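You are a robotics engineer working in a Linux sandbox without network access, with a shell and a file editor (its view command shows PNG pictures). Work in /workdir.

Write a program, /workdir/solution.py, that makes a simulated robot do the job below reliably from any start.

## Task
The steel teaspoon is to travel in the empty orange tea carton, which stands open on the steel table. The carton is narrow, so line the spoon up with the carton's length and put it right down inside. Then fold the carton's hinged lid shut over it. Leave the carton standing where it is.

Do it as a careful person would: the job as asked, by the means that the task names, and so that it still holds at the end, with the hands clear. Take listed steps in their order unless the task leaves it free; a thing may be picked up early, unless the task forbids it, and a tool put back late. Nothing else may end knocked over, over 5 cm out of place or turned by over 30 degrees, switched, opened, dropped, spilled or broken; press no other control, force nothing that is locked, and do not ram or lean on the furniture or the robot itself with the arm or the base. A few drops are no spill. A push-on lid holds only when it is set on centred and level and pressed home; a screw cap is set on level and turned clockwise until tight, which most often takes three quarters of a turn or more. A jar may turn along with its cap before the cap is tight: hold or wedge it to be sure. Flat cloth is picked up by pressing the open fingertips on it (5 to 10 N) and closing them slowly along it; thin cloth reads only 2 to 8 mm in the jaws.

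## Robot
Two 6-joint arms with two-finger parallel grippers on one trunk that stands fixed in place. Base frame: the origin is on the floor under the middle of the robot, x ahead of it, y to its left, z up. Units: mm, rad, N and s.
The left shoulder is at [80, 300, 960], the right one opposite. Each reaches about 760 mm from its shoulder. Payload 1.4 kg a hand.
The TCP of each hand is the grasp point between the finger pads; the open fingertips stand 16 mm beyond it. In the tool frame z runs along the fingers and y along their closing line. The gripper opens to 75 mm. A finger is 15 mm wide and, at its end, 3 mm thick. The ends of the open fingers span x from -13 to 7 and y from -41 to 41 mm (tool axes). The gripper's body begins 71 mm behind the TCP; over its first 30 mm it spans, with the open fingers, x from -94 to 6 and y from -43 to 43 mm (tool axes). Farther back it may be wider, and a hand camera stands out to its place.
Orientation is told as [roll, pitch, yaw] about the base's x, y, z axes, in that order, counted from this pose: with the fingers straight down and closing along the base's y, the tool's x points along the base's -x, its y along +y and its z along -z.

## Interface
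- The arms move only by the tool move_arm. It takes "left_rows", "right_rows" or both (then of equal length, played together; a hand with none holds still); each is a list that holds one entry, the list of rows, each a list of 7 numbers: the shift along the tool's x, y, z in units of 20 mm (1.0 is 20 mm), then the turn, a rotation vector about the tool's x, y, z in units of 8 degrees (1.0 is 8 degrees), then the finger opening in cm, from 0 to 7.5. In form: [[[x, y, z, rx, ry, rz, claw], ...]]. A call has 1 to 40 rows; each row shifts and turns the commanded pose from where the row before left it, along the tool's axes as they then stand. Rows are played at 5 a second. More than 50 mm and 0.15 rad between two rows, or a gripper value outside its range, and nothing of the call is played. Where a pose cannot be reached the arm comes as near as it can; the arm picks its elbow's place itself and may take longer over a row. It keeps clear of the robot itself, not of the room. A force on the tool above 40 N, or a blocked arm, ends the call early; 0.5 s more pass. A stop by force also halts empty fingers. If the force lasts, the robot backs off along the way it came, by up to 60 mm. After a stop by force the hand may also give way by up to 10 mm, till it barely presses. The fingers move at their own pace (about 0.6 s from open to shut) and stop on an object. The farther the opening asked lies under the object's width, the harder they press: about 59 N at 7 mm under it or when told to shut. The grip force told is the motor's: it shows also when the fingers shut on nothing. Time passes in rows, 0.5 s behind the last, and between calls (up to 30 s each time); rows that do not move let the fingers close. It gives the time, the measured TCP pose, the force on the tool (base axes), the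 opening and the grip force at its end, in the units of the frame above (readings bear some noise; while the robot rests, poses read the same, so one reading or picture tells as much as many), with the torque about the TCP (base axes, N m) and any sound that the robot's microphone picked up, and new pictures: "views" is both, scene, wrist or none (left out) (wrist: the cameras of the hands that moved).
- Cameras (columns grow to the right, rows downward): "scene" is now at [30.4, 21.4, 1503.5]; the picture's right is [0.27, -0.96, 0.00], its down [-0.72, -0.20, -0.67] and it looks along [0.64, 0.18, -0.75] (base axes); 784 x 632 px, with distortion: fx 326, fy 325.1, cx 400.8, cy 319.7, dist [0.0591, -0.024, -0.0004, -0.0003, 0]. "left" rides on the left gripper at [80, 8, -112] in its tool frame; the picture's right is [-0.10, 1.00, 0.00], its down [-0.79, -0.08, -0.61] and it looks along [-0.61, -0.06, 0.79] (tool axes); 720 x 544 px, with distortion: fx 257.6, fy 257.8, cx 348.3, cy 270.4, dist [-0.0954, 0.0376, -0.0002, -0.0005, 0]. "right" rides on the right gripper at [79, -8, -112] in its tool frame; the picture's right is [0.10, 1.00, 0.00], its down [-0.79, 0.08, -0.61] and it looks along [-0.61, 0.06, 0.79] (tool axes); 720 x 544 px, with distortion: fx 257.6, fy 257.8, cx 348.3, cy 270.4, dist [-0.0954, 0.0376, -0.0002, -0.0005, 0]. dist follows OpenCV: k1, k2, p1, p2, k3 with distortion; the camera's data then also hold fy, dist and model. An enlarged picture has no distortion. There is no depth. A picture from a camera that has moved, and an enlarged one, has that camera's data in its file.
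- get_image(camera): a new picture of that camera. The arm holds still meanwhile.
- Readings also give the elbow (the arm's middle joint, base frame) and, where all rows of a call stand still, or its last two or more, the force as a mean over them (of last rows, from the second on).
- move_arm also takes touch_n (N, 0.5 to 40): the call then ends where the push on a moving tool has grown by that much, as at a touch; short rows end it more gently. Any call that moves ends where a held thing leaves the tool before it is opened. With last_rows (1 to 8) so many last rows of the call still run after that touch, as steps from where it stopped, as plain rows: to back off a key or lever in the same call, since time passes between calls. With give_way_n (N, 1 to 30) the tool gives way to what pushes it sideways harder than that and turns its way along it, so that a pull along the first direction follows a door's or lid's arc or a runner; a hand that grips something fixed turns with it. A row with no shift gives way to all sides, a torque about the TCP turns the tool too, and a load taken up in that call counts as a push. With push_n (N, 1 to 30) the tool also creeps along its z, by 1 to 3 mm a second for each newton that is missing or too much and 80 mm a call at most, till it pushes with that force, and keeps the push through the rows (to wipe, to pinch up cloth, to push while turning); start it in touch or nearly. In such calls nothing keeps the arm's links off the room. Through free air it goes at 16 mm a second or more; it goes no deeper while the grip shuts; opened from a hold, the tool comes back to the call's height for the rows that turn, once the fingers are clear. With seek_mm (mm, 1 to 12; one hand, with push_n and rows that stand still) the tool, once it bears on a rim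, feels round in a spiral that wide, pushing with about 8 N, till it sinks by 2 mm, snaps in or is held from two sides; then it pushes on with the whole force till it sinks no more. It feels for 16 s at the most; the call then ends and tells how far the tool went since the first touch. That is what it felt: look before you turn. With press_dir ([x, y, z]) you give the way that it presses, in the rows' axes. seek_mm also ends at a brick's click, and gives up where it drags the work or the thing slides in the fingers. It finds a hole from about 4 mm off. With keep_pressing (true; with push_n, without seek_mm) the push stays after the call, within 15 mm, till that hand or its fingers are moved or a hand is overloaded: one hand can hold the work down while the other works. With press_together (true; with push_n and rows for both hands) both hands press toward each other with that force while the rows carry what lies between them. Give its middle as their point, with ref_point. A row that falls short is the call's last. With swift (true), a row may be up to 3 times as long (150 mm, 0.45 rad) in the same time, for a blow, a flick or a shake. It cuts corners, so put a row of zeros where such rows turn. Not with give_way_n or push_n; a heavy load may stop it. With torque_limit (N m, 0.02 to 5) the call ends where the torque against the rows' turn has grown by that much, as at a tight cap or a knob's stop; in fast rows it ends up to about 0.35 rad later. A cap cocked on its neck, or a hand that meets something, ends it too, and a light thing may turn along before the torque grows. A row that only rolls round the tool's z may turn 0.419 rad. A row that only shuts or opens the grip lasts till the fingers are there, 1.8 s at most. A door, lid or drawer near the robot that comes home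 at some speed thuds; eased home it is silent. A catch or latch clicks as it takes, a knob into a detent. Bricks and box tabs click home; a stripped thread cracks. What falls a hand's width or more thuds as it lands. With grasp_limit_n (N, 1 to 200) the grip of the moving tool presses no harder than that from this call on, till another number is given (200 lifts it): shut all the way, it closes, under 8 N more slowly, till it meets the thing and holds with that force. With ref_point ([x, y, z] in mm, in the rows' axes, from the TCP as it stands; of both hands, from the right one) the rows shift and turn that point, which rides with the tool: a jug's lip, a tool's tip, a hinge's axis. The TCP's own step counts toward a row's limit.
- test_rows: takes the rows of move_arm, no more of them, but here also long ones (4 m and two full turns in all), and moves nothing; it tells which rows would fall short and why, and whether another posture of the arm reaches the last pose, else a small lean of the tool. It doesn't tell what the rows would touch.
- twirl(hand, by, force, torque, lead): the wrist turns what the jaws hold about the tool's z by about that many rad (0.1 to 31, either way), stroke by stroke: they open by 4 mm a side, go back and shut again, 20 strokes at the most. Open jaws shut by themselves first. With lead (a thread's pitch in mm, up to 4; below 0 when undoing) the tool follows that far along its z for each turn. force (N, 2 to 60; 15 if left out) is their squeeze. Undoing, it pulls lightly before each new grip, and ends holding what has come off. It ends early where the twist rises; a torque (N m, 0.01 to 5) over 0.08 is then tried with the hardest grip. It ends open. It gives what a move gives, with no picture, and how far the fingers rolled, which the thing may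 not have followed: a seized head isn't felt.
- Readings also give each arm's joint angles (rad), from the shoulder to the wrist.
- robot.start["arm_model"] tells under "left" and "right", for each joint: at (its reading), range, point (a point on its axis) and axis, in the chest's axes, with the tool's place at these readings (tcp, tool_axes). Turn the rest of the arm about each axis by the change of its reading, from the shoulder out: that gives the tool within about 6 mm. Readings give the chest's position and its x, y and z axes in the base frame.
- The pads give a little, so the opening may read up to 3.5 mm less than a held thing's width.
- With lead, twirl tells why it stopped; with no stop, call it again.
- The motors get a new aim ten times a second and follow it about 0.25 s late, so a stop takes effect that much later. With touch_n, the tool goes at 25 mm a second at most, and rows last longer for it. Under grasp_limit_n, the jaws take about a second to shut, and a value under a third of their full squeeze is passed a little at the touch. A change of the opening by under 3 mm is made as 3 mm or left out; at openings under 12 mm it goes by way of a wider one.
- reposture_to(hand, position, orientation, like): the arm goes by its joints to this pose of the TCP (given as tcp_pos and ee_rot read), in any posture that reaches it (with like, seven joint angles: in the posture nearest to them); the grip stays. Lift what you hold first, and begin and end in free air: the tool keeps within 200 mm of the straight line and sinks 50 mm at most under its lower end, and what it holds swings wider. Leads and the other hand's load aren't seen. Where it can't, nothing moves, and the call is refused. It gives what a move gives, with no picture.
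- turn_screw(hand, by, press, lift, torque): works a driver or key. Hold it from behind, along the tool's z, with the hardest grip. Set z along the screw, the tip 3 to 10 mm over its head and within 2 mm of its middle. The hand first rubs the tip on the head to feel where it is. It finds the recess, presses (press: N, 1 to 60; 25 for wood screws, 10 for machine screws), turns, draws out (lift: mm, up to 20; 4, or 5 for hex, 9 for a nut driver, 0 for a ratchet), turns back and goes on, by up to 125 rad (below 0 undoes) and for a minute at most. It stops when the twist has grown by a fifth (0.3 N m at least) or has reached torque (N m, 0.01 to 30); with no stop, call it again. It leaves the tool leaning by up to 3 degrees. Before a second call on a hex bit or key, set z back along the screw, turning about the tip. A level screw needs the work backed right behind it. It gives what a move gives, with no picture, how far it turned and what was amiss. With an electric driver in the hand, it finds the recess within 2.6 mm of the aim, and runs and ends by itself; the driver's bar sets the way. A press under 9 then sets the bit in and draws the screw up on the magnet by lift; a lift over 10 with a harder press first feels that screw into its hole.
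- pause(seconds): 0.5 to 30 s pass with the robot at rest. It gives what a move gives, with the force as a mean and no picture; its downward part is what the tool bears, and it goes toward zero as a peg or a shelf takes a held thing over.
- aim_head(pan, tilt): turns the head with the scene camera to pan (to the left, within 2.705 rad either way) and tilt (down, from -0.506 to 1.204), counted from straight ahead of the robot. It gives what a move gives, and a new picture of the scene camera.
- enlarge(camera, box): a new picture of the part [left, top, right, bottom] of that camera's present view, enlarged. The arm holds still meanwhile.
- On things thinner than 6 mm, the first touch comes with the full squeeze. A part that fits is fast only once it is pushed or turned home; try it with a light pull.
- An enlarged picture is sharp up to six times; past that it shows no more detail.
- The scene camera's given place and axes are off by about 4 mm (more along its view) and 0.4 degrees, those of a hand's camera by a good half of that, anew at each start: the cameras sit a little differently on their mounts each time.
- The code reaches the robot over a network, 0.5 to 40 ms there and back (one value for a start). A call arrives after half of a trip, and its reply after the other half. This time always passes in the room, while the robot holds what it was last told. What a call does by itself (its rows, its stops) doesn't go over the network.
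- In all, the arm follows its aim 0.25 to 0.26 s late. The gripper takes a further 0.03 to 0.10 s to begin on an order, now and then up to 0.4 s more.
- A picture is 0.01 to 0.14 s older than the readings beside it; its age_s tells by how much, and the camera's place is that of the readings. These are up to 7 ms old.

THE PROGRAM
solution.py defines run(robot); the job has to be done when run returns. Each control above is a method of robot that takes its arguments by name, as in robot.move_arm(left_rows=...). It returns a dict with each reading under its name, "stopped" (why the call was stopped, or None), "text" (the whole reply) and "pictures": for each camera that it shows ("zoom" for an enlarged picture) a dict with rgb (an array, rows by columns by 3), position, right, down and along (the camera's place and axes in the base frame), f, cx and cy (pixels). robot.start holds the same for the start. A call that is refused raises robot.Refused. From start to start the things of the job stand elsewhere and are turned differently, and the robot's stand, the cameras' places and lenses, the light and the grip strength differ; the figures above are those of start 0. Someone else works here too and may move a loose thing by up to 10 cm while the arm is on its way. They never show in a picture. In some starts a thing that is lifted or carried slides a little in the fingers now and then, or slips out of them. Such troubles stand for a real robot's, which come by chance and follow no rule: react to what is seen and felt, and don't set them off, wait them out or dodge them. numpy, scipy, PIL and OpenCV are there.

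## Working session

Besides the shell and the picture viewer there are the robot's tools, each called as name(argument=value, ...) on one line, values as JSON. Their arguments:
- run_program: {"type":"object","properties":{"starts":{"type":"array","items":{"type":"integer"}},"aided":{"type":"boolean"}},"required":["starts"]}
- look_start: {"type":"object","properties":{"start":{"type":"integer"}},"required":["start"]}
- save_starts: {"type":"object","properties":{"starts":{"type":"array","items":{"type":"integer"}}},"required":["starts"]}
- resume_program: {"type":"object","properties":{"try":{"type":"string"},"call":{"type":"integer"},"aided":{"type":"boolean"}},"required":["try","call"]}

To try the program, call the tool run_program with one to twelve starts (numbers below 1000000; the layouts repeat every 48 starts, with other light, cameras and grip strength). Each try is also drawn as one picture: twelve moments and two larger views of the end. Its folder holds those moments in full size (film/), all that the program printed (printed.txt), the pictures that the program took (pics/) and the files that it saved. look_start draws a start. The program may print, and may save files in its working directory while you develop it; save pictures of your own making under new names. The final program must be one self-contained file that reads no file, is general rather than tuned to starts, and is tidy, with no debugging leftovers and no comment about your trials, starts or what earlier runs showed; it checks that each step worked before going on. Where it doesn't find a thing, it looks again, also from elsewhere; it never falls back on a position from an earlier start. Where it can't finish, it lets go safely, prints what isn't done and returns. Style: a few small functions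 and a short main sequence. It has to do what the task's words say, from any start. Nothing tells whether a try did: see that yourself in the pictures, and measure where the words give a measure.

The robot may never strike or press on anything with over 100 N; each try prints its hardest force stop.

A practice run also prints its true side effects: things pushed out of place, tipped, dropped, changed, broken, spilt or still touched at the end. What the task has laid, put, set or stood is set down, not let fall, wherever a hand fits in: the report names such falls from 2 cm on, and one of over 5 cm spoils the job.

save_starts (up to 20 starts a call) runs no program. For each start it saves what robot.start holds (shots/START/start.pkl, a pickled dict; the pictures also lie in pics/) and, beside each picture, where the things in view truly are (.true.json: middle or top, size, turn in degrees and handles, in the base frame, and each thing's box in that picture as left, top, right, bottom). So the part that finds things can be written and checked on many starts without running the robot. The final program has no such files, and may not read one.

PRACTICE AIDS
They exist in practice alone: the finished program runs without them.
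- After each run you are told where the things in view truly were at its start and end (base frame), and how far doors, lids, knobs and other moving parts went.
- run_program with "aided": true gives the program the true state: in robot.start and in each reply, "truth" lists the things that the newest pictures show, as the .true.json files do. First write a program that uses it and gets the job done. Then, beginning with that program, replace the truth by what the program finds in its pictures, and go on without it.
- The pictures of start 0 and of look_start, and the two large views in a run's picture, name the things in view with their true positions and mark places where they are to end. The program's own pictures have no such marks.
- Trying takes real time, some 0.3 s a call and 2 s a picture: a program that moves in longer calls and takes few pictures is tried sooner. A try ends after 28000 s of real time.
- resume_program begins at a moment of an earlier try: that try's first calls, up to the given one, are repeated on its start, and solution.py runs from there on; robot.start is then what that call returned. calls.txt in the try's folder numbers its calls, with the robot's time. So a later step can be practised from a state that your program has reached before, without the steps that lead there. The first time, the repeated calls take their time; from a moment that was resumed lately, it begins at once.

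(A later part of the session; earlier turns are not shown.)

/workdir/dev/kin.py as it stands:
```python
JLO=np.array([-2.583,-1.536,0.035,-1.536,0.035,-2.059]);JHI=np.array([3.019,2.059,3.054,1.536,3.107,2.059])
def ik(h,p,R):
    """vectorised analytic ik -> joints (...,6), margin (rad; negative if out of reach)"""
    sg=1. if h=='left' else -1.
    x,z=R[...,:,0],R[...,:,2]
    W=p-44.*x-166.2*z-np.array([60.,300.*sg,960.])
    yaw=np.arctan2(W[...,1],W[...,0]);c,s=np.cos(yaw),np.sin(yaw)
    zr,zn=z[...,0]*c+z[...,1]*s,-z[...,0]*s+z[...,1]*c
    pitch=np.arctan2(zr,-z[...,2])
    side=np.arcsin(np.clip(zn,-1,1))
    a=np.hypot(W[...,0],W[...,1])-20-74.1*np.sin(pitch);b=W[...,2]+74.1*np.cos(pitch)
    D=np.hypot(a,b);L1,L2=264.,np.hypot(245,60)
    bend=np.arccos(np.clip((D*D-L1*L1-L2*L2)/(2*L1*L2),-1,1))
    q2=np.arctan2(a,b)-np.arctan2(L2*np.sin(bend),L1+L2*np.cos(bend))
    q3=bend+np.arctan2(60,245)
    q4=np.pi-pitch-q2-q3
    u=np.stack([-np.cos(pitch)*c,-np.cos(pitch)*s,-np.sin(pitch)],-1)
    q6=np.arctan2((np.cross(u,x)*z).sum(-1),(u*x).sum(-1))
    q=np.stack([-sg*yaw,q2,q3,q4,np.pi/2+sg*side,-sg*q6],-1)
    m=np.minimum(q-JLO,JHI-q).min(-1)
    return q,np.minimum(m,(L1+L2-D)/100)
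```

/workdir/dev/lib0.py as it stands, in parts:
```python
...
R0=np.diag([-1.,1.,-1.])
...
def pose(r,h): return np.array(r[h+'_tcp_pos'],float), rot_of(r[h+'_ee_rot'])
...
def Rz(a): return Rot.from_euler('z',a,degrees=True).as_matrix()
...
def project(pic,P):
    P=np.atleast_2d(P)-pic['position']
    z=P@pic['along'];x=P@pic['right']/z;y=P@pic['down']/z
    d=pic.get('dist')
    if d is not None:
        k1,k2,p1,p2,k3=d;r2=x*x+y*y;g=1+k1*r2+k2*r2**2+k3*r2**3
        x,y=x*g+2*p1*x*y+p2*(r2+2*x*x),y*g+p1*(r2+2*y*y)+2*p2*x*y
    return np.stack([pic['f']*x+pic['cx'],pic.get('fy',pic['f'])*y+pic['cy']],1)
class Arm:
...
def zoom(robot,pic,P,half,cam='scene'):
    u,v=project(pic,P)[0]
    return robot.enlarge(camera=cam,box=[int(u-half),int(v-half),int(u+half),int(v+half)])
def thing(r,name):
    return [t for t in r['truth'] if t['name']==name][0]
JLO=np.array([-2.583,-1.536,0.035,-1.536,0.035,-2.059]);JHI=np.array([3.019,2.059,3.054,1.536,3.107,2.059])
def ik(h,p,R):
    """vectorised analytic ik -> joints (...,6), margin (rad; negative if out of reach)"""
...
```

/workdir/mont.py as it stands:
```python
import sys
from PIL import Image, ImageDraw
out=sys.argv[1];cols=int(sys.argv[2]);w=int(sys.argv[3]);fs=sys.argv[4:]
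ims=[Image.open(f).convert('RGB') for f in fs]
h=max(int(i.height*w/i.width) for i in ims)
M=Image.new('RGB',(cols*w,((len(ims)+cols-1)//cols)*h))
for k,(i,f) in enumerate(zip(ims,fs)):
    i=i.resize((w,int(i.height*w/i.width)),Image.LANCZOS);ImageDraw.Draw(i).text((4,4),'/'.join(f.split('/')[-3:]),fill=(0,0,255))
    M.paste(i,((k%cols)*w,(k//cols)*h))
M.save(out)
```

run_program(starts=[20], aided=true)

```text
start 20: the program ran to its end; ended at 48 s after 32 calls; force stops 0; side effects: none; picture: runs/011_start20/film.png
truly, at the start (base frame, mm): teaspoon middle [456.0, -234.0, 911.0], turned 57.0 degrees; tea box middle [531.0, -30.0, 954.0], turned -7.0 degrees; tea box lid middle [536.0, 7.0, 1036.0], turned to 105.0 degrees (shut 0.0, open 105.0); red jar lid middle [548.0, 339.0, 907.0], turned -90.0 degrees; can opener head middle [245.0, 643.0, 917.0], slid to -0.0 (shut 0.0, open 100.0)
truly, at the end (base frame, mm): tea box middle [531.0, -35.0, 954.0], turned -3.0 degrees; tea box lid middle [532.0, -38.0, 1005.0], turned to -0.0 degrees (shut 0.0, open 105.0); red jar lid middle [548.0, 339.0, 907.0], turned -90.0 degrees
truly, parts that move: tea box lid turns from 0 (shut) to 105 (open) degrees: 105 at the start, -0 to 105 on the way, -0 at the end; can opener head slides from 0 (shut) to 100 (open) mm: -0 at the start, -0 to -0 on the way, -0 at the end
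, -3.0, 0] spoon [[529.0, -40.0, 915.0], -3.0, 0] []
left cmd [ 515.     5.3 1059.3] err [-0.6  1.7  3.2] [-0.3 -0.5 -0.2] F [-5.6, 3.8, -4.3] w 0.0 stop None
   lid 93.8 box [[531.0, -34.0, 954.0], -3.0, 0] spoon [[529.0, -40.0, 915.0], -3.0, 0] []
left cmd [ 514.6   -2.5 1058.4] err [-0.8  2.4  1.4] [-0.1 -0.2 -0.2] F [-9.3, 5.1, -4.9] w 0.0 stop None
   lid 84.8 box [[531.0, -35.0, 954.0], -3.0, 0] spoon [[529.0, -40.0, 915.0], -3.0, 0] []
left cmd [ 514.2  -10.1 1056.2] err [-1.3  3.1  1. ] [-0.  -0.  -0.2] F [-2.1, 1.4, -0.4] w 0.0 stop None
   lid 75.4 box [[531.0, -35.0, 954.0], -3.0, 0] spoon [[529.0, -40.0, 915.0], -3.0, 0] []
left cmd [ 513.8  -17.1 1052.8] err [-2.2  3.9  0.1] [ 0.1  0.3 -0.2] F [-8.2, 6.3, -4.4] w 0.0 stop None
   lid 64.9 box [[531.0, -35.0, 954.0], -3.0, 0] spoon [[529.0, -40.0, 915.0], -3.0, 0] []
left cmd [ 513.5  -23.4 1048.1] err [-1.8  3.3  1.8] [ 0.   0.2 -0.3] F [-8.1, 4.4, -2.6] w 0.0 stop None
   lid 52.1 box [[531.0, -35.0, 954.0], -3.0, 0] spoon [[529.0, -40.0, 915.0], -3.0, 0] []
left cmd [ 513.2  -28.9 1042.4] err [-0.5  2.7  4.8] [-0.1 -0.2 -0.2] F [-4.3, 4.2, -0.8] w 0.0 stop None
   lid 41.0 box [[531.0, -35.0, 954.0], -3.0, 0] spoon [[529.0, -40.0, 915.0], -3.0, 0] []
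left cmd [ 512.9  -33.2 1035.9] err [0.3 2.2 8.6] [-0.3 -0.6 -0.2] F [4.6, -1.9, 4.8] w 0.0 stop None
   lid 31.2 box [[531.0, -35.0, 954.0], -3.0, 0] spoon [[530.0, -40.0, 915.0], -3.0, 0] []
left cmd [ 512.8  -36.4 1028.7] err [-0.7  1.2  7.8] [-0.3 -0.5 -0.2] F [0.7, 1.3, 1.8] w 0.0 stop None
   lid 15.2 box [[531.0, -35.0, 954.0], -3.0, 0] spoon [[529.0, -40.0, 915.0], -3.0, 0] []
left cmd [ 512.7  -37.9 1023.4] err [-0.6  1.3  7.5] [-0.3 -0.5 -0.4] F [-0.6, 1.5, 2.1] w 0.0 stop None
   lid 5.2 box [[531.0, -35.0, 954.0], -3.0, 0] spoon [[530.0, -40.0, 915.0], -3.0, 0] []
left cmd [ 512.7  -38.6 1018.7] err [0.5 0.6 9.6] [-0.5 -0.8 -0.4] F [2.0, -0.4, 1.7] w 0.0 stop None
   lid -0.0 box [[531.0, -35.0, 954.0], -3.0, 0] spoon [[530.0, -40.0, 915.0], -3.0, 0] ['heard: thud']
left cmd [ 512.7  -38.6 1048.7] err [-0.6  1.5  3.3] [-0.3 -0.5 -0.3] F [-4.8, 4.0, -4.2] w 0.0 stop None
   lid -0.0 box [[531.0, -35.0, 954.0], -3.0, 0] spoon [[530.0, -40.0, 915.0], -3.0, 0] []
left cmd [ 380.  220. 1060.] err [2.7 0.2 2.2] [0.3 0.1 0.4] F [2.1, -0.1, -0.3] w 0.0 stop None
   lid -0.0 box [[531.0, -35.0, 954.0], -3.0, 0] spoon [[530.0, -40.0, 915.0], -3.0, 0] []
   lid -0.0 box [[531.0, -35.0, 954.0], -3.0, 0] spoon [[530.0, -40.0, 915.0], -3.0, 0] []
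```

```bash
cd /workdir; head -c 3200 runs/011_start20/printed.txt | cut -c1-200 | tail -n +8; cd runs/011_start20/pics; ls *.png | tr '\n' ' '; python3 ../../../mont.py ../../../view/a.png 2 700 $(ls *zoom.png) $(ls *_left.png | tail -1)
```

```text
right cmd [ 400.  -60. 1070.] err [-1.2 -1.9  0.9] [ 0.2 -0.2 -0.2] F [1.8, 1.3, 1.4] w 7.9 stop None
right cmd [ 478.8  -28.6 1016. ] err [-1.5 -0.8 -1.6] [-0.1 -0.2 -0.3] F [-10.5, -5.3, -5.8] w 7.9 stop None
   lid 105.0 box [[531.0, -30.0, 954.0], -7.0, 0] spoon [[537.0, -39.0, 1019.0], -6.0, 23] []
right cmd [ 478.8  -28.6 1016. ] err [0.1 0.1 1.6] [ 0.1 -0.3 -0.1] F [0.3, -0.6, 0.4] w 15.1 stop None
   lid 105.0 box [[534.0, -30.0, 954.0], -6.0, 0] spoon [[532.0, -36.0, 915.0], -6.0, 0] []
right cmd [ 478.8  -28.6 1016. ] err [0.1 0.  1.5] [ 0.1 -0.3 -0.1] F [-0.3, 1.1, 0.2] w 15.1 stop None
   lid 105.0 box [[534.0, -30.0, 954.0], -6.0, 0] spoon [[532.0, -36.0, 915.0], -6.0, 0] []
right cmd [ 418.8  -68.6 1066. ] err [1.3 0.7 2.9] [0.2 0.2 0.4] F [1.1, 1.4, 2.2] w 15.1 stop None
right cmd [ 330. -300. 1060.] err [1.9 1.1 1.3] [-0.  -0.2 -0.1] F [0.2, 1.0, -0.7] w 15.1 stop None
   lid 105.0 box [[531.0, -34.0, 954.0], -3.0, 0] spoon [[529.0, -40.0, 915.0], -3.0, 0] []
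left cmd [ 380.  220. 1060.] err [ 0.8  0.5 -0.8] [0.2 0.7 0.4] F [2.8, 0.8, 2.9] w 0.0 stop None
left cmd [ 517.1   46.8 1049.9] err [-2.1  1.3  3.4] [-0.3 -0.7 -0.2] F [-3.2, 2.1, -2.4] w 0.0 stop None
left cmd [ 515.8   20.7 1056.9] err [-2.5  1.1  2.1] [-0.3 -0.5 -0.3] F [-9.1, 4.8, -5.6] w 0.0 stop None
   lid 105.0 box [[531.0, -34.0, 954.0], -3.0, 0] spoon [[529.0, -40.0, 915.0], -3.0, 0] []
left cmd [ 515.4   13.1 1058.7] err [-0.8  2.2  2.7] [-0.3 -0.5 -0.3] F [-8.1, 3.7, -4.2] w 0.0 stop None
   lid 102.5 box [[531.0, -34.0, 954.0], -3.0, 0] spoon [[529.0, -40.0, 915.0], -3.0, 0] []
left cmd [ 515.     5.3 1059.3] err [-0.6  1.7  3.2] [-0.3 -0.5 -0.2] F [-5.6, 3.8, -4.3] w 0.0 stop None
   lid 93.8 box [[531.0, -34.0, 954.0], -3.0, 0] spoon [[529.0, -40.0, 915.0], -3.0, 0] []
left cmd [ 514.6   -2.5 1058.4] err [-0.8  2.4  1.4] [-0.1 -0.2 -0.2] F [-9.3, 5.1, -4.9] w 0.0 stop None
   lid 84.8 box [[531.0, -35.0, 954.0], -3.0, 0] spoon [[529.0, -40.0, 915.0], -3.0, 0] []
left cmd [ 514.2  -10.1 1056.2] err [-1.3  3.1  1. ] [-0.  -0.  -0.2] F [-2.1, 1.4, -0.4] w 0.0 stop None
   lid 75.4 box [[531.0, -35.0, 954.0], -3.0, 0] spoon [[529.0, -40.0, 915.0], -3.0, 0] []
left cmd [ 513.8  -17.1 1052.8] err [-2.2  3.9  0.1] [ 0.1  0.3 -0.2] F [-8.2, 6.3, -4.4] w 0.0 stop None
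   lid 64.9 box [[531.0, -35.0, 954.0], -3.0, 0] spoon [[529.0, -40.0, 915.0], -3.0, 0] []
left cmd [ 513.5  -23.4 1048.1] err [-1.8  3.3  1.8] [ 0.   0.2 -0.3] F [-8.1, 4.4
000_left.png 000_right.png 000_scene.png 011_right.png 011_scene.png 013_right.png 013_scene.png 015_scene.png 019_scene.png 020_scene.png 021_scene.png 022_scene.png 023_scene.png 024_scene.png 025_scene.png 026_scene.png 027_scene.png 028_scene.png 029_scene.png 030_scene.png 031_scene.png 032_left.png 032_scene.png 035_scene.png 036_zoom.png 
```

View /workdir/view/a.png

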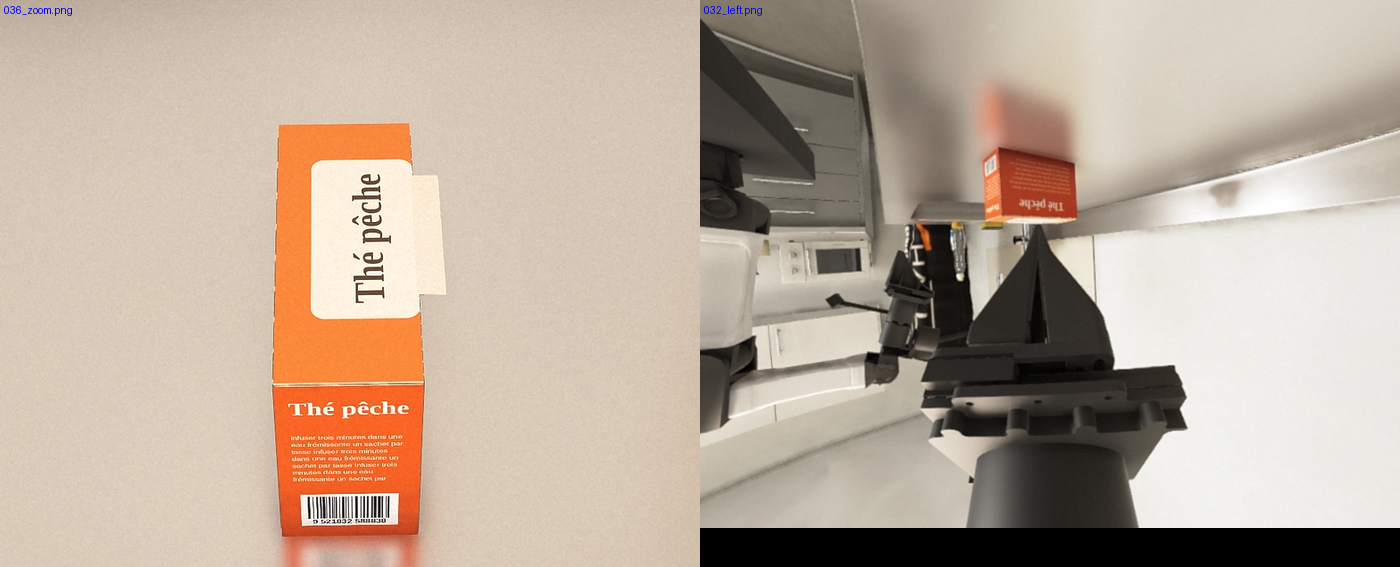

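```bash
cd /workdir; cat > t.py <<'E'
import sys,json;sys.path.insert(0,'dev')
from lib0 import *
from scipy.optimize import least_squares
def load(f):
    d=json.load(open(f+'.json'));d={k:(np.array(v) if isinstance(v,list) else v) for k,v in d.items()};d['rgb']=cv2.imread(f+'.png')[...,::-1].copy();return d
pic=load('runs/005_start7/pics/001_zoom')
uv=np.array([(176,261),(268,158),(625,307),(546,426),(210,423),(543,585),(614,473),(274,20),(653,169),(385,63),(387,36),(567,105),(563,133)],float)
def model(v):
    L,t0,t1,tl,h,hy=v
    u=np.array([0,-np.cos(np.radians(105)),np.sin(np.radians(105))]);o=np.array([0,hy,h]);ex=np.array([1.,0,0])
    return np.array([(-75,-29,100),(-75,29,100),(75,29,100),(75,-29,100),(-75,-29,0),(75,-29,0),(75,29,0),o+u*L-75*ex,o+u*L+75*ex,o+u*L+t0*ex,o+u*(L+tl)+t0*ex,o+u*(L+tl)+t1*ex,o+u*L+t1*ex],float)
def res(x):
    P=model([*x[6:10],100.5,29])@(Rot.from_rotvec(x[3:6]).as_matrix()@Rz(-108)).T+np.array([436,138,904])+x[:3]
    return (project(pic,P)-uv).ravel()
r=least_squares(res,[0,0,0,0,0,0,58,-37,37,15]);print(r.x.round(3),r.fun.round(1))
# spoon outline
pic=load('runs/005_start7/pics/002_zoom')
S=Rz(59);o=np.array([383,-135,904.])
for z in (0,7,14):
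  g=np.stack(np.meshgrid(np.arange(-90,90,.2),np.arange(30,-30,-.2)),-1).reshape(-1,2)
  P=np.c_[g,np.full(len(g),z)]@S.T+o
  m=project(pic,P).reshape(300,900,2).astype(np.float32)
  im=cv2.remap(pic['rgb'],m[...,0],m[...,1],cv2.INTER_LINEAR)
  for x in range(-80,81,10): cv2.line(im,(int((x+90)*5),0),(int((x+90)*5),12),(255,0,0),1)
  for y in range(-20,21,10): cv2.line(im,(0,int((30-y)*5)),(12,int((30-y)*5)),(255,0,0),1)
  if z==7: cv2.imwrite('view/a.png',cv2.resize(im,None,fx=1.5,fy=1.5)[...,::-1])
E
python3 t.py
```

```text
[ 1.7360e+00 -2.5320e+00 -4.7500e+00 -6.0000e-03  1.0000e-03  2.0000e-03
  5.7883e+01 -2.9067e+01  4.1101e+01  1.0913e+01] [-0.3 -1.2 -0.8 -0.6  0.2  1.  -0.4  0.4  0.8  1.9 -0.5 -0.2 -0.  -1.4
  0.7  0.3  0.4 -0.5 -0.4  0.3  0.3 -0.2  0.3  0.2 -0.3 -0. ]
```

View /workdir/view/a.png

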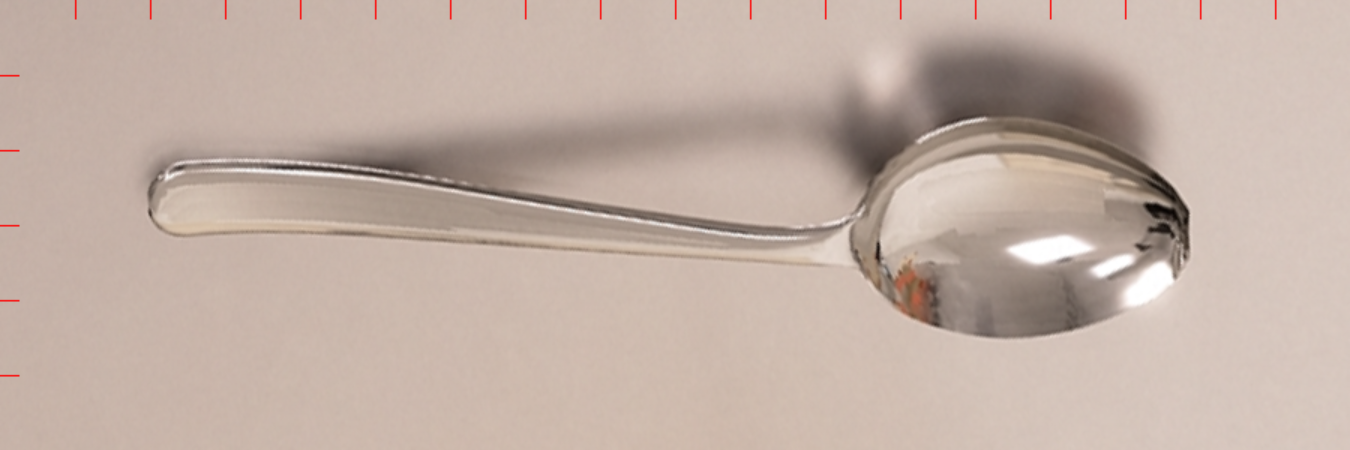

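```bash
cd /workdir; cat >> dev/kin.py <<'E'
def fk(h,q):
    sg=1. if h=='left' else -1.
    q=np.asarray(q,float);q1,q2,q3,q4,q5,q6=np.moveaxis(q,-1,0)
    yaw=-sg*q1;pitch=np.pi-q2-q3-q4;fa=q2+q3-np.arctan2(60,245);L2=np.hypot(245,60)
    a=20+264*np.sin(q2)+L2*np.sin(fa)+74.1*np.sin(pitch);b=264*np.cos(q2)+L2*np.cos(fa)-74.1*np.cos(pitch)
    W=np.stack([60+a*np.cos(yaw),300*sg+a*np.sin(yaw),960+b],-1)
    R=Rot.from_euler('ZYX',np.stack([yaw,-pitch,sg*(q5-np.pi/2)],-1)).as_matrix()@R0@Rot.from_rotvec(np.stack([0*q6,0*q6,-sg*q6],-1)).as_matrix()
    return W+44*R[...,:,0]+166.2*R[...,:,2],R
def rows_of(P,Rs,claw):
    return [[*map(float,Rs[i].T@(P[i+1]-P[i])/20),*map(float,np.degrees(Rot.from_matrix(Rs[i].T@Rs[i+1]).as_rotvec())/8),claw] for i in range(len(P)-1)]
def jgo(A,q,**kw):
    q0=ik(A.h,A.p,A.R)[0]
    for n in range(1,200):
        P,Rs=fk(A.h,np.linspace(q0,q,n+1));P[0]=A.p;Rs[0]=A.R
        rows=rows_of(P,Rs,A.claw);a=np.array(rows)
        if np.linalg.norm(a[:,:3],axis=1).max()<2 and np.linalg.norm(a[:,3:6],axis=1).max()<1: break
    while rows:
        r=A.robot.move_arm(**{A.h+'_rows':[rows[:40]]},**(kw if len(rows)<=40 else {}));rows=rows[40:]
    A.p,A.R=P[-1],Rs[-1]
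    p,Q=pose(r,A.h)
    print(A.h,'cmd',A.p.round(1),'err',(p-A.p).round(1),np.degrees(Rot.from_matrix(Q@A.R.T).as_rotvec()).round(1),r['stopped'],[l for l in r['text'].split('\n') if 'reach' in l or 'hear' in l])
    return r
E
cat > dev/e6.py <<'E'
HP=np.array([[0,0,16],[6,45,-70],[6,-45,-70],[-94,45,-50],[-94,-45,-50],[100,0,-120],[80,0,-100],[-44,0,-200]],float)
def low(h,q):
    p,R=fk(h,q);return (p[...,None,:]+np.einsum('...ij,kj->...ki',R,HP))
def run(robot):
    s=robot.start;rng=np.random.default_rng(1)
    b=thing(s,'tea box');sp=thing(s,'teaspoon');out=[]
    c=np.array(b['centre'])+[0,0,20];cs=np.array(sp['centre'])
    arms={h:Arm(robot,h) for h in('left','right')}
    PARK=np.array([0,-0.25,1.3,1.4,np.pi/2,0])
    for h in arms: jgo(arms[h],PARK)
    r=robot.get_image(camera='scene');pic=r['pictures']['scene']
    z1=zoom(robot,pic,c,65);z2=zoom(robot,pic,cs,65)
    out.append(dict(h='scene',pic=pic,box=z1['pictures']['zoom'],spoon=z2['pictures']['zoom'],truth=s['truth']))
    for h in arms:
        A=arms[h];A.claw=1.0;q=PARK
        Q=rng.uniform(JLO+.08,JHI-.08,(400000,6));Q[:,0]=rng.uniform(-.3,1.,len(Q));Q[:,2]=rng.uniform(.5,2,len(Q));Q[:,1]=rng.uniform(-.3,1.3,len(Q))
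        p,R=fk(h,Q);cam=p+R@np.array([80,0,-112.]);ax=R@np.array([-0.25,0,0.97])
        for tgt,name,n,zmin in ((c,'box',10,1085),(cs,'spoon',3 if h=='right' else 0,1020)):
            v=tgt-cam;d=np.linalg.norm(v,axis=1)
            ok=np.where(((v*ax).sum(1)/d>0.96)&(d<330)&(R[:,2,2]<0))[0]
            ok=ok[low(h,Q[ok])[...,2].min(1)>zmin];print(h,name,len(ok))
            k=0
            for i in ok:
                if k>=n: break
                L=low(h,np.linspace(q,Q[i],30))
                if ((L[...,2]<1085)&(np.linalg.norm(L[...,:2]-c[:2],axis=-1)<140)).any() or L[...,2].min()<1000: continue
                q=Q[i];k+=1
                r=jgo(A,q,views='wrist');pc=r['pictures'][h]
                o=dict(h=h,name=name,pic=pc,pose=pose(r,h),q=r[h+'_joint angles'],cmd=q,w=r[h+'_grip_width'])
                if name=='spoon': o['zoom']=zoom(robot,pc,cs,110,h)['pictures']['zoom']
                out.append(o)
        jgo(A,(q+PARK)/2-[0,.2,.1,0,0,0]);jgo(A,PARK)
    pickle.dump(out,open('data.pkl','wb'))
E
cat dev/base.py dev/kin.py > dev/lib0.py; python3 -c "
import sys;sys.path.insert(0,'dev')
from lib0 import *
q=np.array([.3,.5,1.2,.8,1.2,.7])
for h in('left','right'): print(ik(h,*fk(h,q)))
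print(fk('left',[0,-0.25,1.3,1.4,np.pi/2,0]))"; cat dev/base.py dev/kin.py dev/e6.py > solution.py
```

```text
(array([0.3, 0.5, 1.2, 0.8, 1.2, 0.7]), np.float64(0.582851667290102))
(array([0.3, 0.5, 1.2, 0.8, 1.2, 0.7]), np.float64(0.582851667290102))
(array([ 316.7144649 ,  300.        , 1176.59496236]), array([[-0.77023125,  0.        ,  0.6377647 ],
       [ 0.        ,  1.        ,  0.        ],
       [-0.6377647 ,  0.        , -0.77023125]]))
```

run_program(starts=[16,12,27], aided=true)

```text
start 16: the program crashed; ended at 70 s after 33 calls; force stops 0; side effects: none; picture: runs/012_start16/film.png
truly, at the start (base frame, mm): teaspoon middle [619.0, -24.0, 911.0], turned 81.0 degrees; tea box middle [490.0, 32.0, 954.0], turned -172.0 degrees; tea box lid middle [494.0, -5.0, 1036.0], turned to 105.0 degrees (shut 0.0, open 105.0); red jar lid middle [598.0, 338.0, 907.0], turned -90.0 degrees; can opener crank middle [203.0, 693.0, 1017.0], turned to 0.0 degrees (shut 0.0, open 360.0)
truly, at the end (base frame, mm): teaspoon middle [619.0, -24.0, 911.0], turned 81.0 degrees; tea box middle [490.0, 32.0, 954.0], turned -172.0 degrees; tea box lid middle [494.0, -5.0, 1036.0], turned to 105.0 degrees (shut 0.0, open 105.0); red jar lid middle [598.0, 338.0, 907.0], turned -90.0 degrees; can opener crank middle [203.0, 693.0, 1017.0], turned to 0.0 degrees (shut 0.0, open 360.0)
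truly, parts that move: tea box lid turns from 0 (shut) to 105 (open) degrees: 105 at the start, 105 to 105 on the way, 105 at the end; can opener crank turns from 0 (shut) to 360 (open) degrees: 0 at the start, 0 to 0 on the way, 0 at the end
None []
left cmd [ 386.6   59.7 1129.2] err [0.  1.9 2.6] [-0.7  0.   0.2] None []
left cmd [ 394.9   65.6 1106.3] err [-0.4 -0.6 -0.1] [ 0.1 -0.5 -0.3] None []
left cmd [ 343.    54.1 1112.6] err [ 1.3 -0.8 -1.1] [ 0.3  0.1 -0.2] None []
left cmd [ 443.5   41.7 1101.7] err [-1.7  0.1  1.9] [ 0.2 -0.4 -0.3] None []
left cmd [ 381.8   64.9 1123. ] err [ 1.2 -0.4 -1.6] [-0.2  0.8  0.4] None []
left spoon 214
left cmd [ 340.   218.9 1246.4] err [ 2.7 -2.8 -2. ] [ 0.7  0.1 -0.3] None []
left cmd [ 316.7  300.  1176.6] err [ 0.1 -0.7 -1.6] [ 0.3 -0.1 -0.3] None []
right box 310
right cmd [ 401.8  -37.3 1123.9] err [-2.9 -1.7  2.7] [-0.   0.  -0.5] None []
right cmd [ 453.    -6.4 1103.9] err [-1.8  1.1  2.8] [ 0.3 -0.4  0.3] None []
right cmd [ 368.    18.9 1111.6] err [ 0.7  1.2 -0.8] [0.2 0.8 0.2] None []
right cmd [ 462.5  -21.  1121.6] err [-2.   1.5  3.2] [ 0.4 -0.3 -0.1] None []
right cmd [ 440.2   -9.7 1121.3] err [ 0.7 -0.1 -4.6] [-0.3  0.6  0.4] None []
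right cmd [ 400.3   23.3 1097.8] err [ 1.   1.7 -3.3] [-0.4  0.3  0.2] None []
right cmd [ 378.8  -39.9 1126.4] err [-0.6  0.7  0.7] [ 0.3 -0.1 -0.4] None []
right cmd [ 439.9    1.5 1161.3] err [-1.7 -0.4  3.1] [ 0.1 -0.7  0.4] None []
right cmd [ 452.   -71.3 1098.3] err [-1.5  1.7  4.3] [-0.  -0.5 -0.1] None []
right cmd [ 396.2  -45.8 1137.4] err [ 3.   1.8 -3.7] [-0.4  0.3  0.1] None []
right spoon 310
right cmd [ 569.3 -105.1 1094.1] err [-3.6  0.6  3.4] [ 0.   0.3 -0.1] None []
right cmd [ 589.9  -84.4 1051.5] err [ 0.2  2.5 -6.9] [-0.4  0.6 -0.1] None []
right cmd [ 566.4 -105.3 1043.9] err [ 1.7  1.2 -7.5] [-0.6  0.6 -0.1] None []
Traceback (most recent call last):
  File "solution.py", line 114, in run
    if name=='spoon': o['zoom']=zoom(robot,pc,cs,110,h)['pictures']['zoom']
                                ~~~~^^^^^^^^^^^^^^^^^^^
  File "solution.py", line 39, in zoom
    return robot.enlarge(camera=cam,box=[int(u-half),int(v-half),int(u+half),int(v+half)])
           ~~~~~~~~~~~~~^^^^^^^^^^^^^^^^^^^^^^^^^^^^^^^^^^^^^^^^^^^^^^^^^^^^^^^^^^^^^^^^^^
Refused: -15 is not a number from 0 to 544

start 12: the program crashed; ended at 75 s after 33 calls; force stops 0; side effects: none; picture: runs/012_start12/film.png
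truly, at the start (base frame, mm): teaspoon middle [642.0, -133.0, 911.0], turned 36.0 degrees; tea box middle [494.0, -1.0, 954.0], turned 31.0 degrees; tea box lid middle [475.0, 31.0, 1036.0], turned to 105.0 degrees (shut 0.0, open 105.0); silver drive wheel middle [270.0, 543.0, 953.0], turned to 0.0 degrees (shut 0.0, open 360.0); can opener head middle [245.0, 543.0, 917.0], slid to -0.0 (shut 0.0, open 100.0); red jar lid middle [548.0, 374.0, 907.0], turned -90.0 degrees; can opener crank middle [153.0, 543.0, 1017.0], turned to 0.0 degrees (shut 0.0, open 360.0)
truly, at the end (base frame, mm): teaspoon middle [642.0, -133.0, 911.0], turned 36.0 degrees; tea box middle [494.0, -1.0, 954.0], turned 31.0 degrees; tea box lid middle [475.0, 31.0, 1036.0], turned to 105.0 degrees (shut 0.0, open 105.0); can opener crank middle [153.0, 543.0, 1017.0], turned to 0.0 degrees (shut 0.0, open 360.0); silver drive wheel middle [270.0, 543.0, 953.0], turned to 0.0 degrees (shut 0.0, open 360.0); can opener head middle [245.0, 543.0, 917.0], slid to -0.0 (shut 0.0, open 100.0); red jar lid middle [548.0, 374.0, 907.0], turned -90.0 degrees
truly, parts that move: tea box lid turns from 0 (shut) to 105 (open) degrees: 105 at the start, 105 to 105 on the way, 105 at the end; silver drive wheel turns from 0 (shut) to 360 (open) degrees: 0 at the start, 0 to 0 on the way, 0 at the end; can opener head slides from 0 (shut) to 100 (open) mm: -0 at the start, -0 to -0 on the way, -0 at the end; can opener crank turns from 0 (shut) to 360 (open) degrees: 0 at the start, 0 to 0 on the way, 0 at the end
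ne []
left cmd [ 484.8   70.5 1134.9] err [-3.6 -0.2  1.4] [ 0.3 -0.2  0. ] None []
left cmd [ 496.3   51.2 1118.7] err [-0.7  0.3  0.4] [-0.4  0.2  0.4] None []
left cmd [ 436.1  137.6 1131.6] err [ 1.5 -1.7 -2. ] [0.6 0.3 0.1] None []
left cmd [ 381.8   64.9 1123. ] err [ 1.1 -1.  -6.6] [-0.   0.7 -0.1] None []
left cmd [ 427.8  134.8 1125.6] err [-2.2 -1.2 -0.8] [ 0.3 -0.  -0.1] None []
left spoon 84
left cmd [ 334.6  219.3 1240.6] err [ 1.8 -2.5 -1.6] [-0.1  0.4 -0.1] None []
left cmd [ 316.7  300.  1176.6] err [-1.5 -0.4 -0.5] [-0.3  0.   0.1] None []
right box 325
right cmd [ 406.6  -79.2 1145.9] err [ 2.7 -3.   0.3] [-0.1 -0.7 -0.4] None []
right cmd [ 401.8  -37.3 1123.9] err [ 1.3 -0.  -3.3] [-0.4  1.  -0.4] None []
right cmd [ 453.    -6.4 1103.9] err [-2.7  1.1  1.6] [ 0.2 -0.1  0.9] None []
right cmd [ 417.7 -126.6 1118.1] err [ 0.6  2.6 -1.8] [-0.7  0.1 -0. ] None []
right cmd [ 457.6 -127.4 1124.3] err [-1.5 -1.5 -1.7] [ 0.3  0.5 -0.4] None []
right cmd [ 462.5  -21.  1121.6] err [-0.1 -2.1  3.5] [ 0.4 -0.3  0. ] None []
right cmd [ 440.2   -9.7 1121.3] err [ 0.4 -0.5 -5.5] [-0.4  0.7  0.3] None []
right cmd [ 378.8  -39.9 1126.4] err [ 0.1  0.8 -2.9] [-0.3  0.7 -0.4] None []
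right cmd [ 452.   -71.3 1098.3] err [-2.4  1.7  1. ] [ 0.  -0.6 -0.3] None []
right cmd [ 396.2  -45.8 1137.4] err [ 2.6  2.1 -7.7] [-0.4  0.9  0.1] None []
right spoon 379
right cmd [ 560.  -227.2 1080.7] err [ 1.9  1.2 -2.9] [-0.2  1.  -0.5] None []
right cmd [ 512.1 -149.7 1058.1] err [-1.   0.7  2.3] [ 0.4 -0.4  0.4] None []
right cmd [ 544.2 -264.4 1043.2] err [ 0.2  1.2 -5.7] [-0.4  0.7  0.4] None []
Traceback (most recent call last):
  File "solution.py", line 114, in run
    if name=='spoon': o['zoom']=zoom(robot,pc,cs,110,h)['pictures']['zoom']
                                ~~~~^^^^^^^^^^^^^^^^^^^
  File "solution.py", line 39, in zoom
    return robot.enlarge(camera=cam,box=[int(u-half),int(v-half),int(u+half),int(v+half)])
           ~~~~~~~~~~~~~^^^^^^^^^^^^^^^^^^^^^^^^^^^^^^^^^^^^^^^^^^^^^^^^^^^^^^^^^^^^^^^^^^
Refused: -20 is not a number from 0 to 544

start 27: the program crashed; ended at 66 s after 29 calls; force stops 0; side effects: none; picture: runs/012_start27/film.png
truly, at the start (base frame, mm): teaspoon middle [499.0, -91.0, 911.0], turned 82.0 degrees; tea box middle [560.0, 66.0, 954.0], turned -152.0 degrees; tea box lid middle [577.0, 33.0, 1036.0], turned to 105.0 degrees (shut 0.0, open 105.0); red jar lid middle [566.0, 350.0, 907.0], turned -90.0 degrees; can opener head middle [395.0, 593.0, 917.0], slid to -0.0 (shut 0.0, open 100.0)
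truly, at the end (base frame, mm): teaspoon middle [499.0, -91.0, 911.0], turned 82.0 degrees; tea box middle [560.0, 66.0, 954.0], turned -152.0 degrees; tea box lid middle [577.0, 33.0, 1036.0], turned to 105.0 degrees (shut 0.0, open 105.0); red jar lid middle [566.0, 350.0, 907.0], turned -90.0 degrees; can opener head middle [395.0, 593.0, 917.0], slid to -0.0 (shut 0.0, open 100.0)
truly, parts that move: tea box lid turns from 0 (shut) to 105 (open) degrees: 105 at the start, 105 to 105 on the way, 105 at the end; can opener head slides from 0 (shut) to 100 (open) mm: -0 at the start, -0 to -0 on the way, -0 at the end; silver drive wheel turns from 0 (shut) to 360 (open) degrees: 0 at the start, 0 to 0 on the way, 0 at the end; can opener crank turns from 0 (shut) to 360 (open) degrees: 0 at the start, 0 to 0 on the way, 0 at the end
3] None []
left cmd [ 458.   177.4 1099.8] err [-2.2 -0.3 -0.1] [ 0.4 -0.1  0.2] None []
left cmd [ 478.9  163.6 1126.2] err [ 1.7  0.2 -2.6] [-0.4  0.8  0.1] None []
left cmd [ 514.6  203.1 1130.2] err [-0.8 -1.2  1.5] [ 0.1 -0.   0.1] None []
left cmd [ 510.6  161.9 1119.5] err [ 0.9 -1.7 -3.7] [ 0.1  0.4 -0.7] None []
left cmd [ 452.9  184.9 1109.1] err [ 2.9  0.5 -1.5] [ 0.1 -0.2 -0.3] None []
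left cmd [ 454.7  189.3 1125.6] err [ 1.3 -0.9 -2.5] [0.  0.6 0.1] None []
left cmd [ 496.3   51.2 1118.7] err [0.2 0.9 3.1] [-0.3 -0.4  0.2] None []
left spoon 315
left cmd [ 377.4  226.9 1262.3] err [ 2.2 -3.  -1.1] [ 0.2  0.  -0.7] None []
left cmd [ 316.7  300.  1176.6] err [ 2.4 -2.1  0.5] [ 0.1 -0.5 -0.8] None []
right box 203
right cmd [ 487.5  -38.  1139.7] err [-1.  -1.8  0.2] [-0.4 -0.1 -0.3] None []
right cmd [ 453.    -6.4 1103.9] err [-0.2  0.1  2.1] [ 0.2 -0.4  0.2] None []
right cmd [ 462.5  -21.  1121.6] err [ 0.3  2.1 -5.2] [-0.7  0.5 -0.1] None []
right cmd [ 440.2   -9.7 1121.3] err [ 1.6  0.7 -3.7] [-0.5  0.8  0.3] None []
right cmd [ 468.5   -6.7 1123.2] err [-1.9 -0.3  3.3] [-0.1 -0.3 -0.2] None []
right cmd [ 499.5   48.  1100.1] err [ 1.  -0.5  4.1] [ 0.3 -0.3  0.3] None []
right cmd [ 524.1   -9.8 1128. ] err [ 0.3  2.7 -9.2] [-0.5  1.1 -0.1] None []
right cmd [ 478.6  -20.4 1132. ] err [ 1.5  1.3 -4.2] [-0.7  0.8  0. ] None []
right cmd [ 473.1   19.9 1141.3] err [-0.1 -1.   3.8] [ 0.1 -0.5  0.2] None []
right cmd [ 445.4  -17.2 1110. ] err [-1.9  3.1  0.1] [-0.4  0.3  0.5] None []
right spoon 535
right cmd [ 361.3  -86.3 1087.5] err [ 1.4  0.9 -0.8] [ 0.1  0.4 -0.1] None []
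Traceback (most recent call last):
  File "solution.py", line 114, in run
    if name=='spoon': o['zoom']=zoom(robot,pc,cs,110,h)['pictures']['zoom']
                                ~~~~^^^^^^^^^^^^^^^^^^^
  File "solution.py", line 39, in zoom
    return robot.enlarge(camera=cam,box=[int(u-half),int(v-half),int(u+half),int(v+half)])
           ~~~~~~~~~~~~~^^^^^^^^^^^^^^^^^^^^^^^^^^^^^^^^^^^^^^^^^^^^^^^^^^^^^^^^^^^^^^^^^^
Refused: -6 is not a number from 0 to 544
```

```bash
cd /workdir; for s in 16 12 27; do ls runs/012_start$s/pics/*.png | xargs -n1 basename | tr '\n' ' '; echo; done; python3 mont.py view/a.png 4 480 $(for s in 16 12 27; do ls runs/012_start$s/pics/*_left.png | sed -n '3p;7p';  ls runs/012_start$s/pics/*_right.png | sed -n '3p;7p'; done)
```

```text
000_left.png 000_right.png 000_scene.png 003_scene.png 004_zoom.png 005_zoom.png 006_left.png 007_left.png 009_left.png 010_left.png 012_left.png 013_left.png 015_left.png 016_left.png 018_left.png 019_left.png 023_right.png 025_right.png 026_right.png 028_right.png 029_right.png 030_right.png 032_right.png 033_right.png 035_right.png 036_right.png 038_right.png 039_zoom.png 040_right.png 041_zoom.png 042_right.png 
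000_left.png 000_right.png 000_scene.png 003_scene.png 004_zoom.png 005_zoom.png 006_left.png 007_left.png 009_left.png 010_left.png 011_left.png 013_left.png 014_left.png 016_left.png 018_left.png 019_left.png 023_right.png 025_right.png 026_right.png 028_right.png 029_right.png 031_right.png 032_right.png 033_right.png 035_right.png 036_right.png 037_right.png 039_zoom.png 040_right.png 041_zoom.png 042_right.png 
000_left.png 000_right.png 000_scene.png 003_scene.png 004_zoom.png 005_zoom.png 006_left.png 007_left.png 009_left.png 010_left.png 011_left.png 012_left.png 014_left.png 015_left.png 017_left.png 018_left.png 022_right.png 024_right.png 025_right.png 027_right.png 028_right.png 030_right.png 031_right.png 032_right.png 034_right.png 035_right.png 037_right.png 
```

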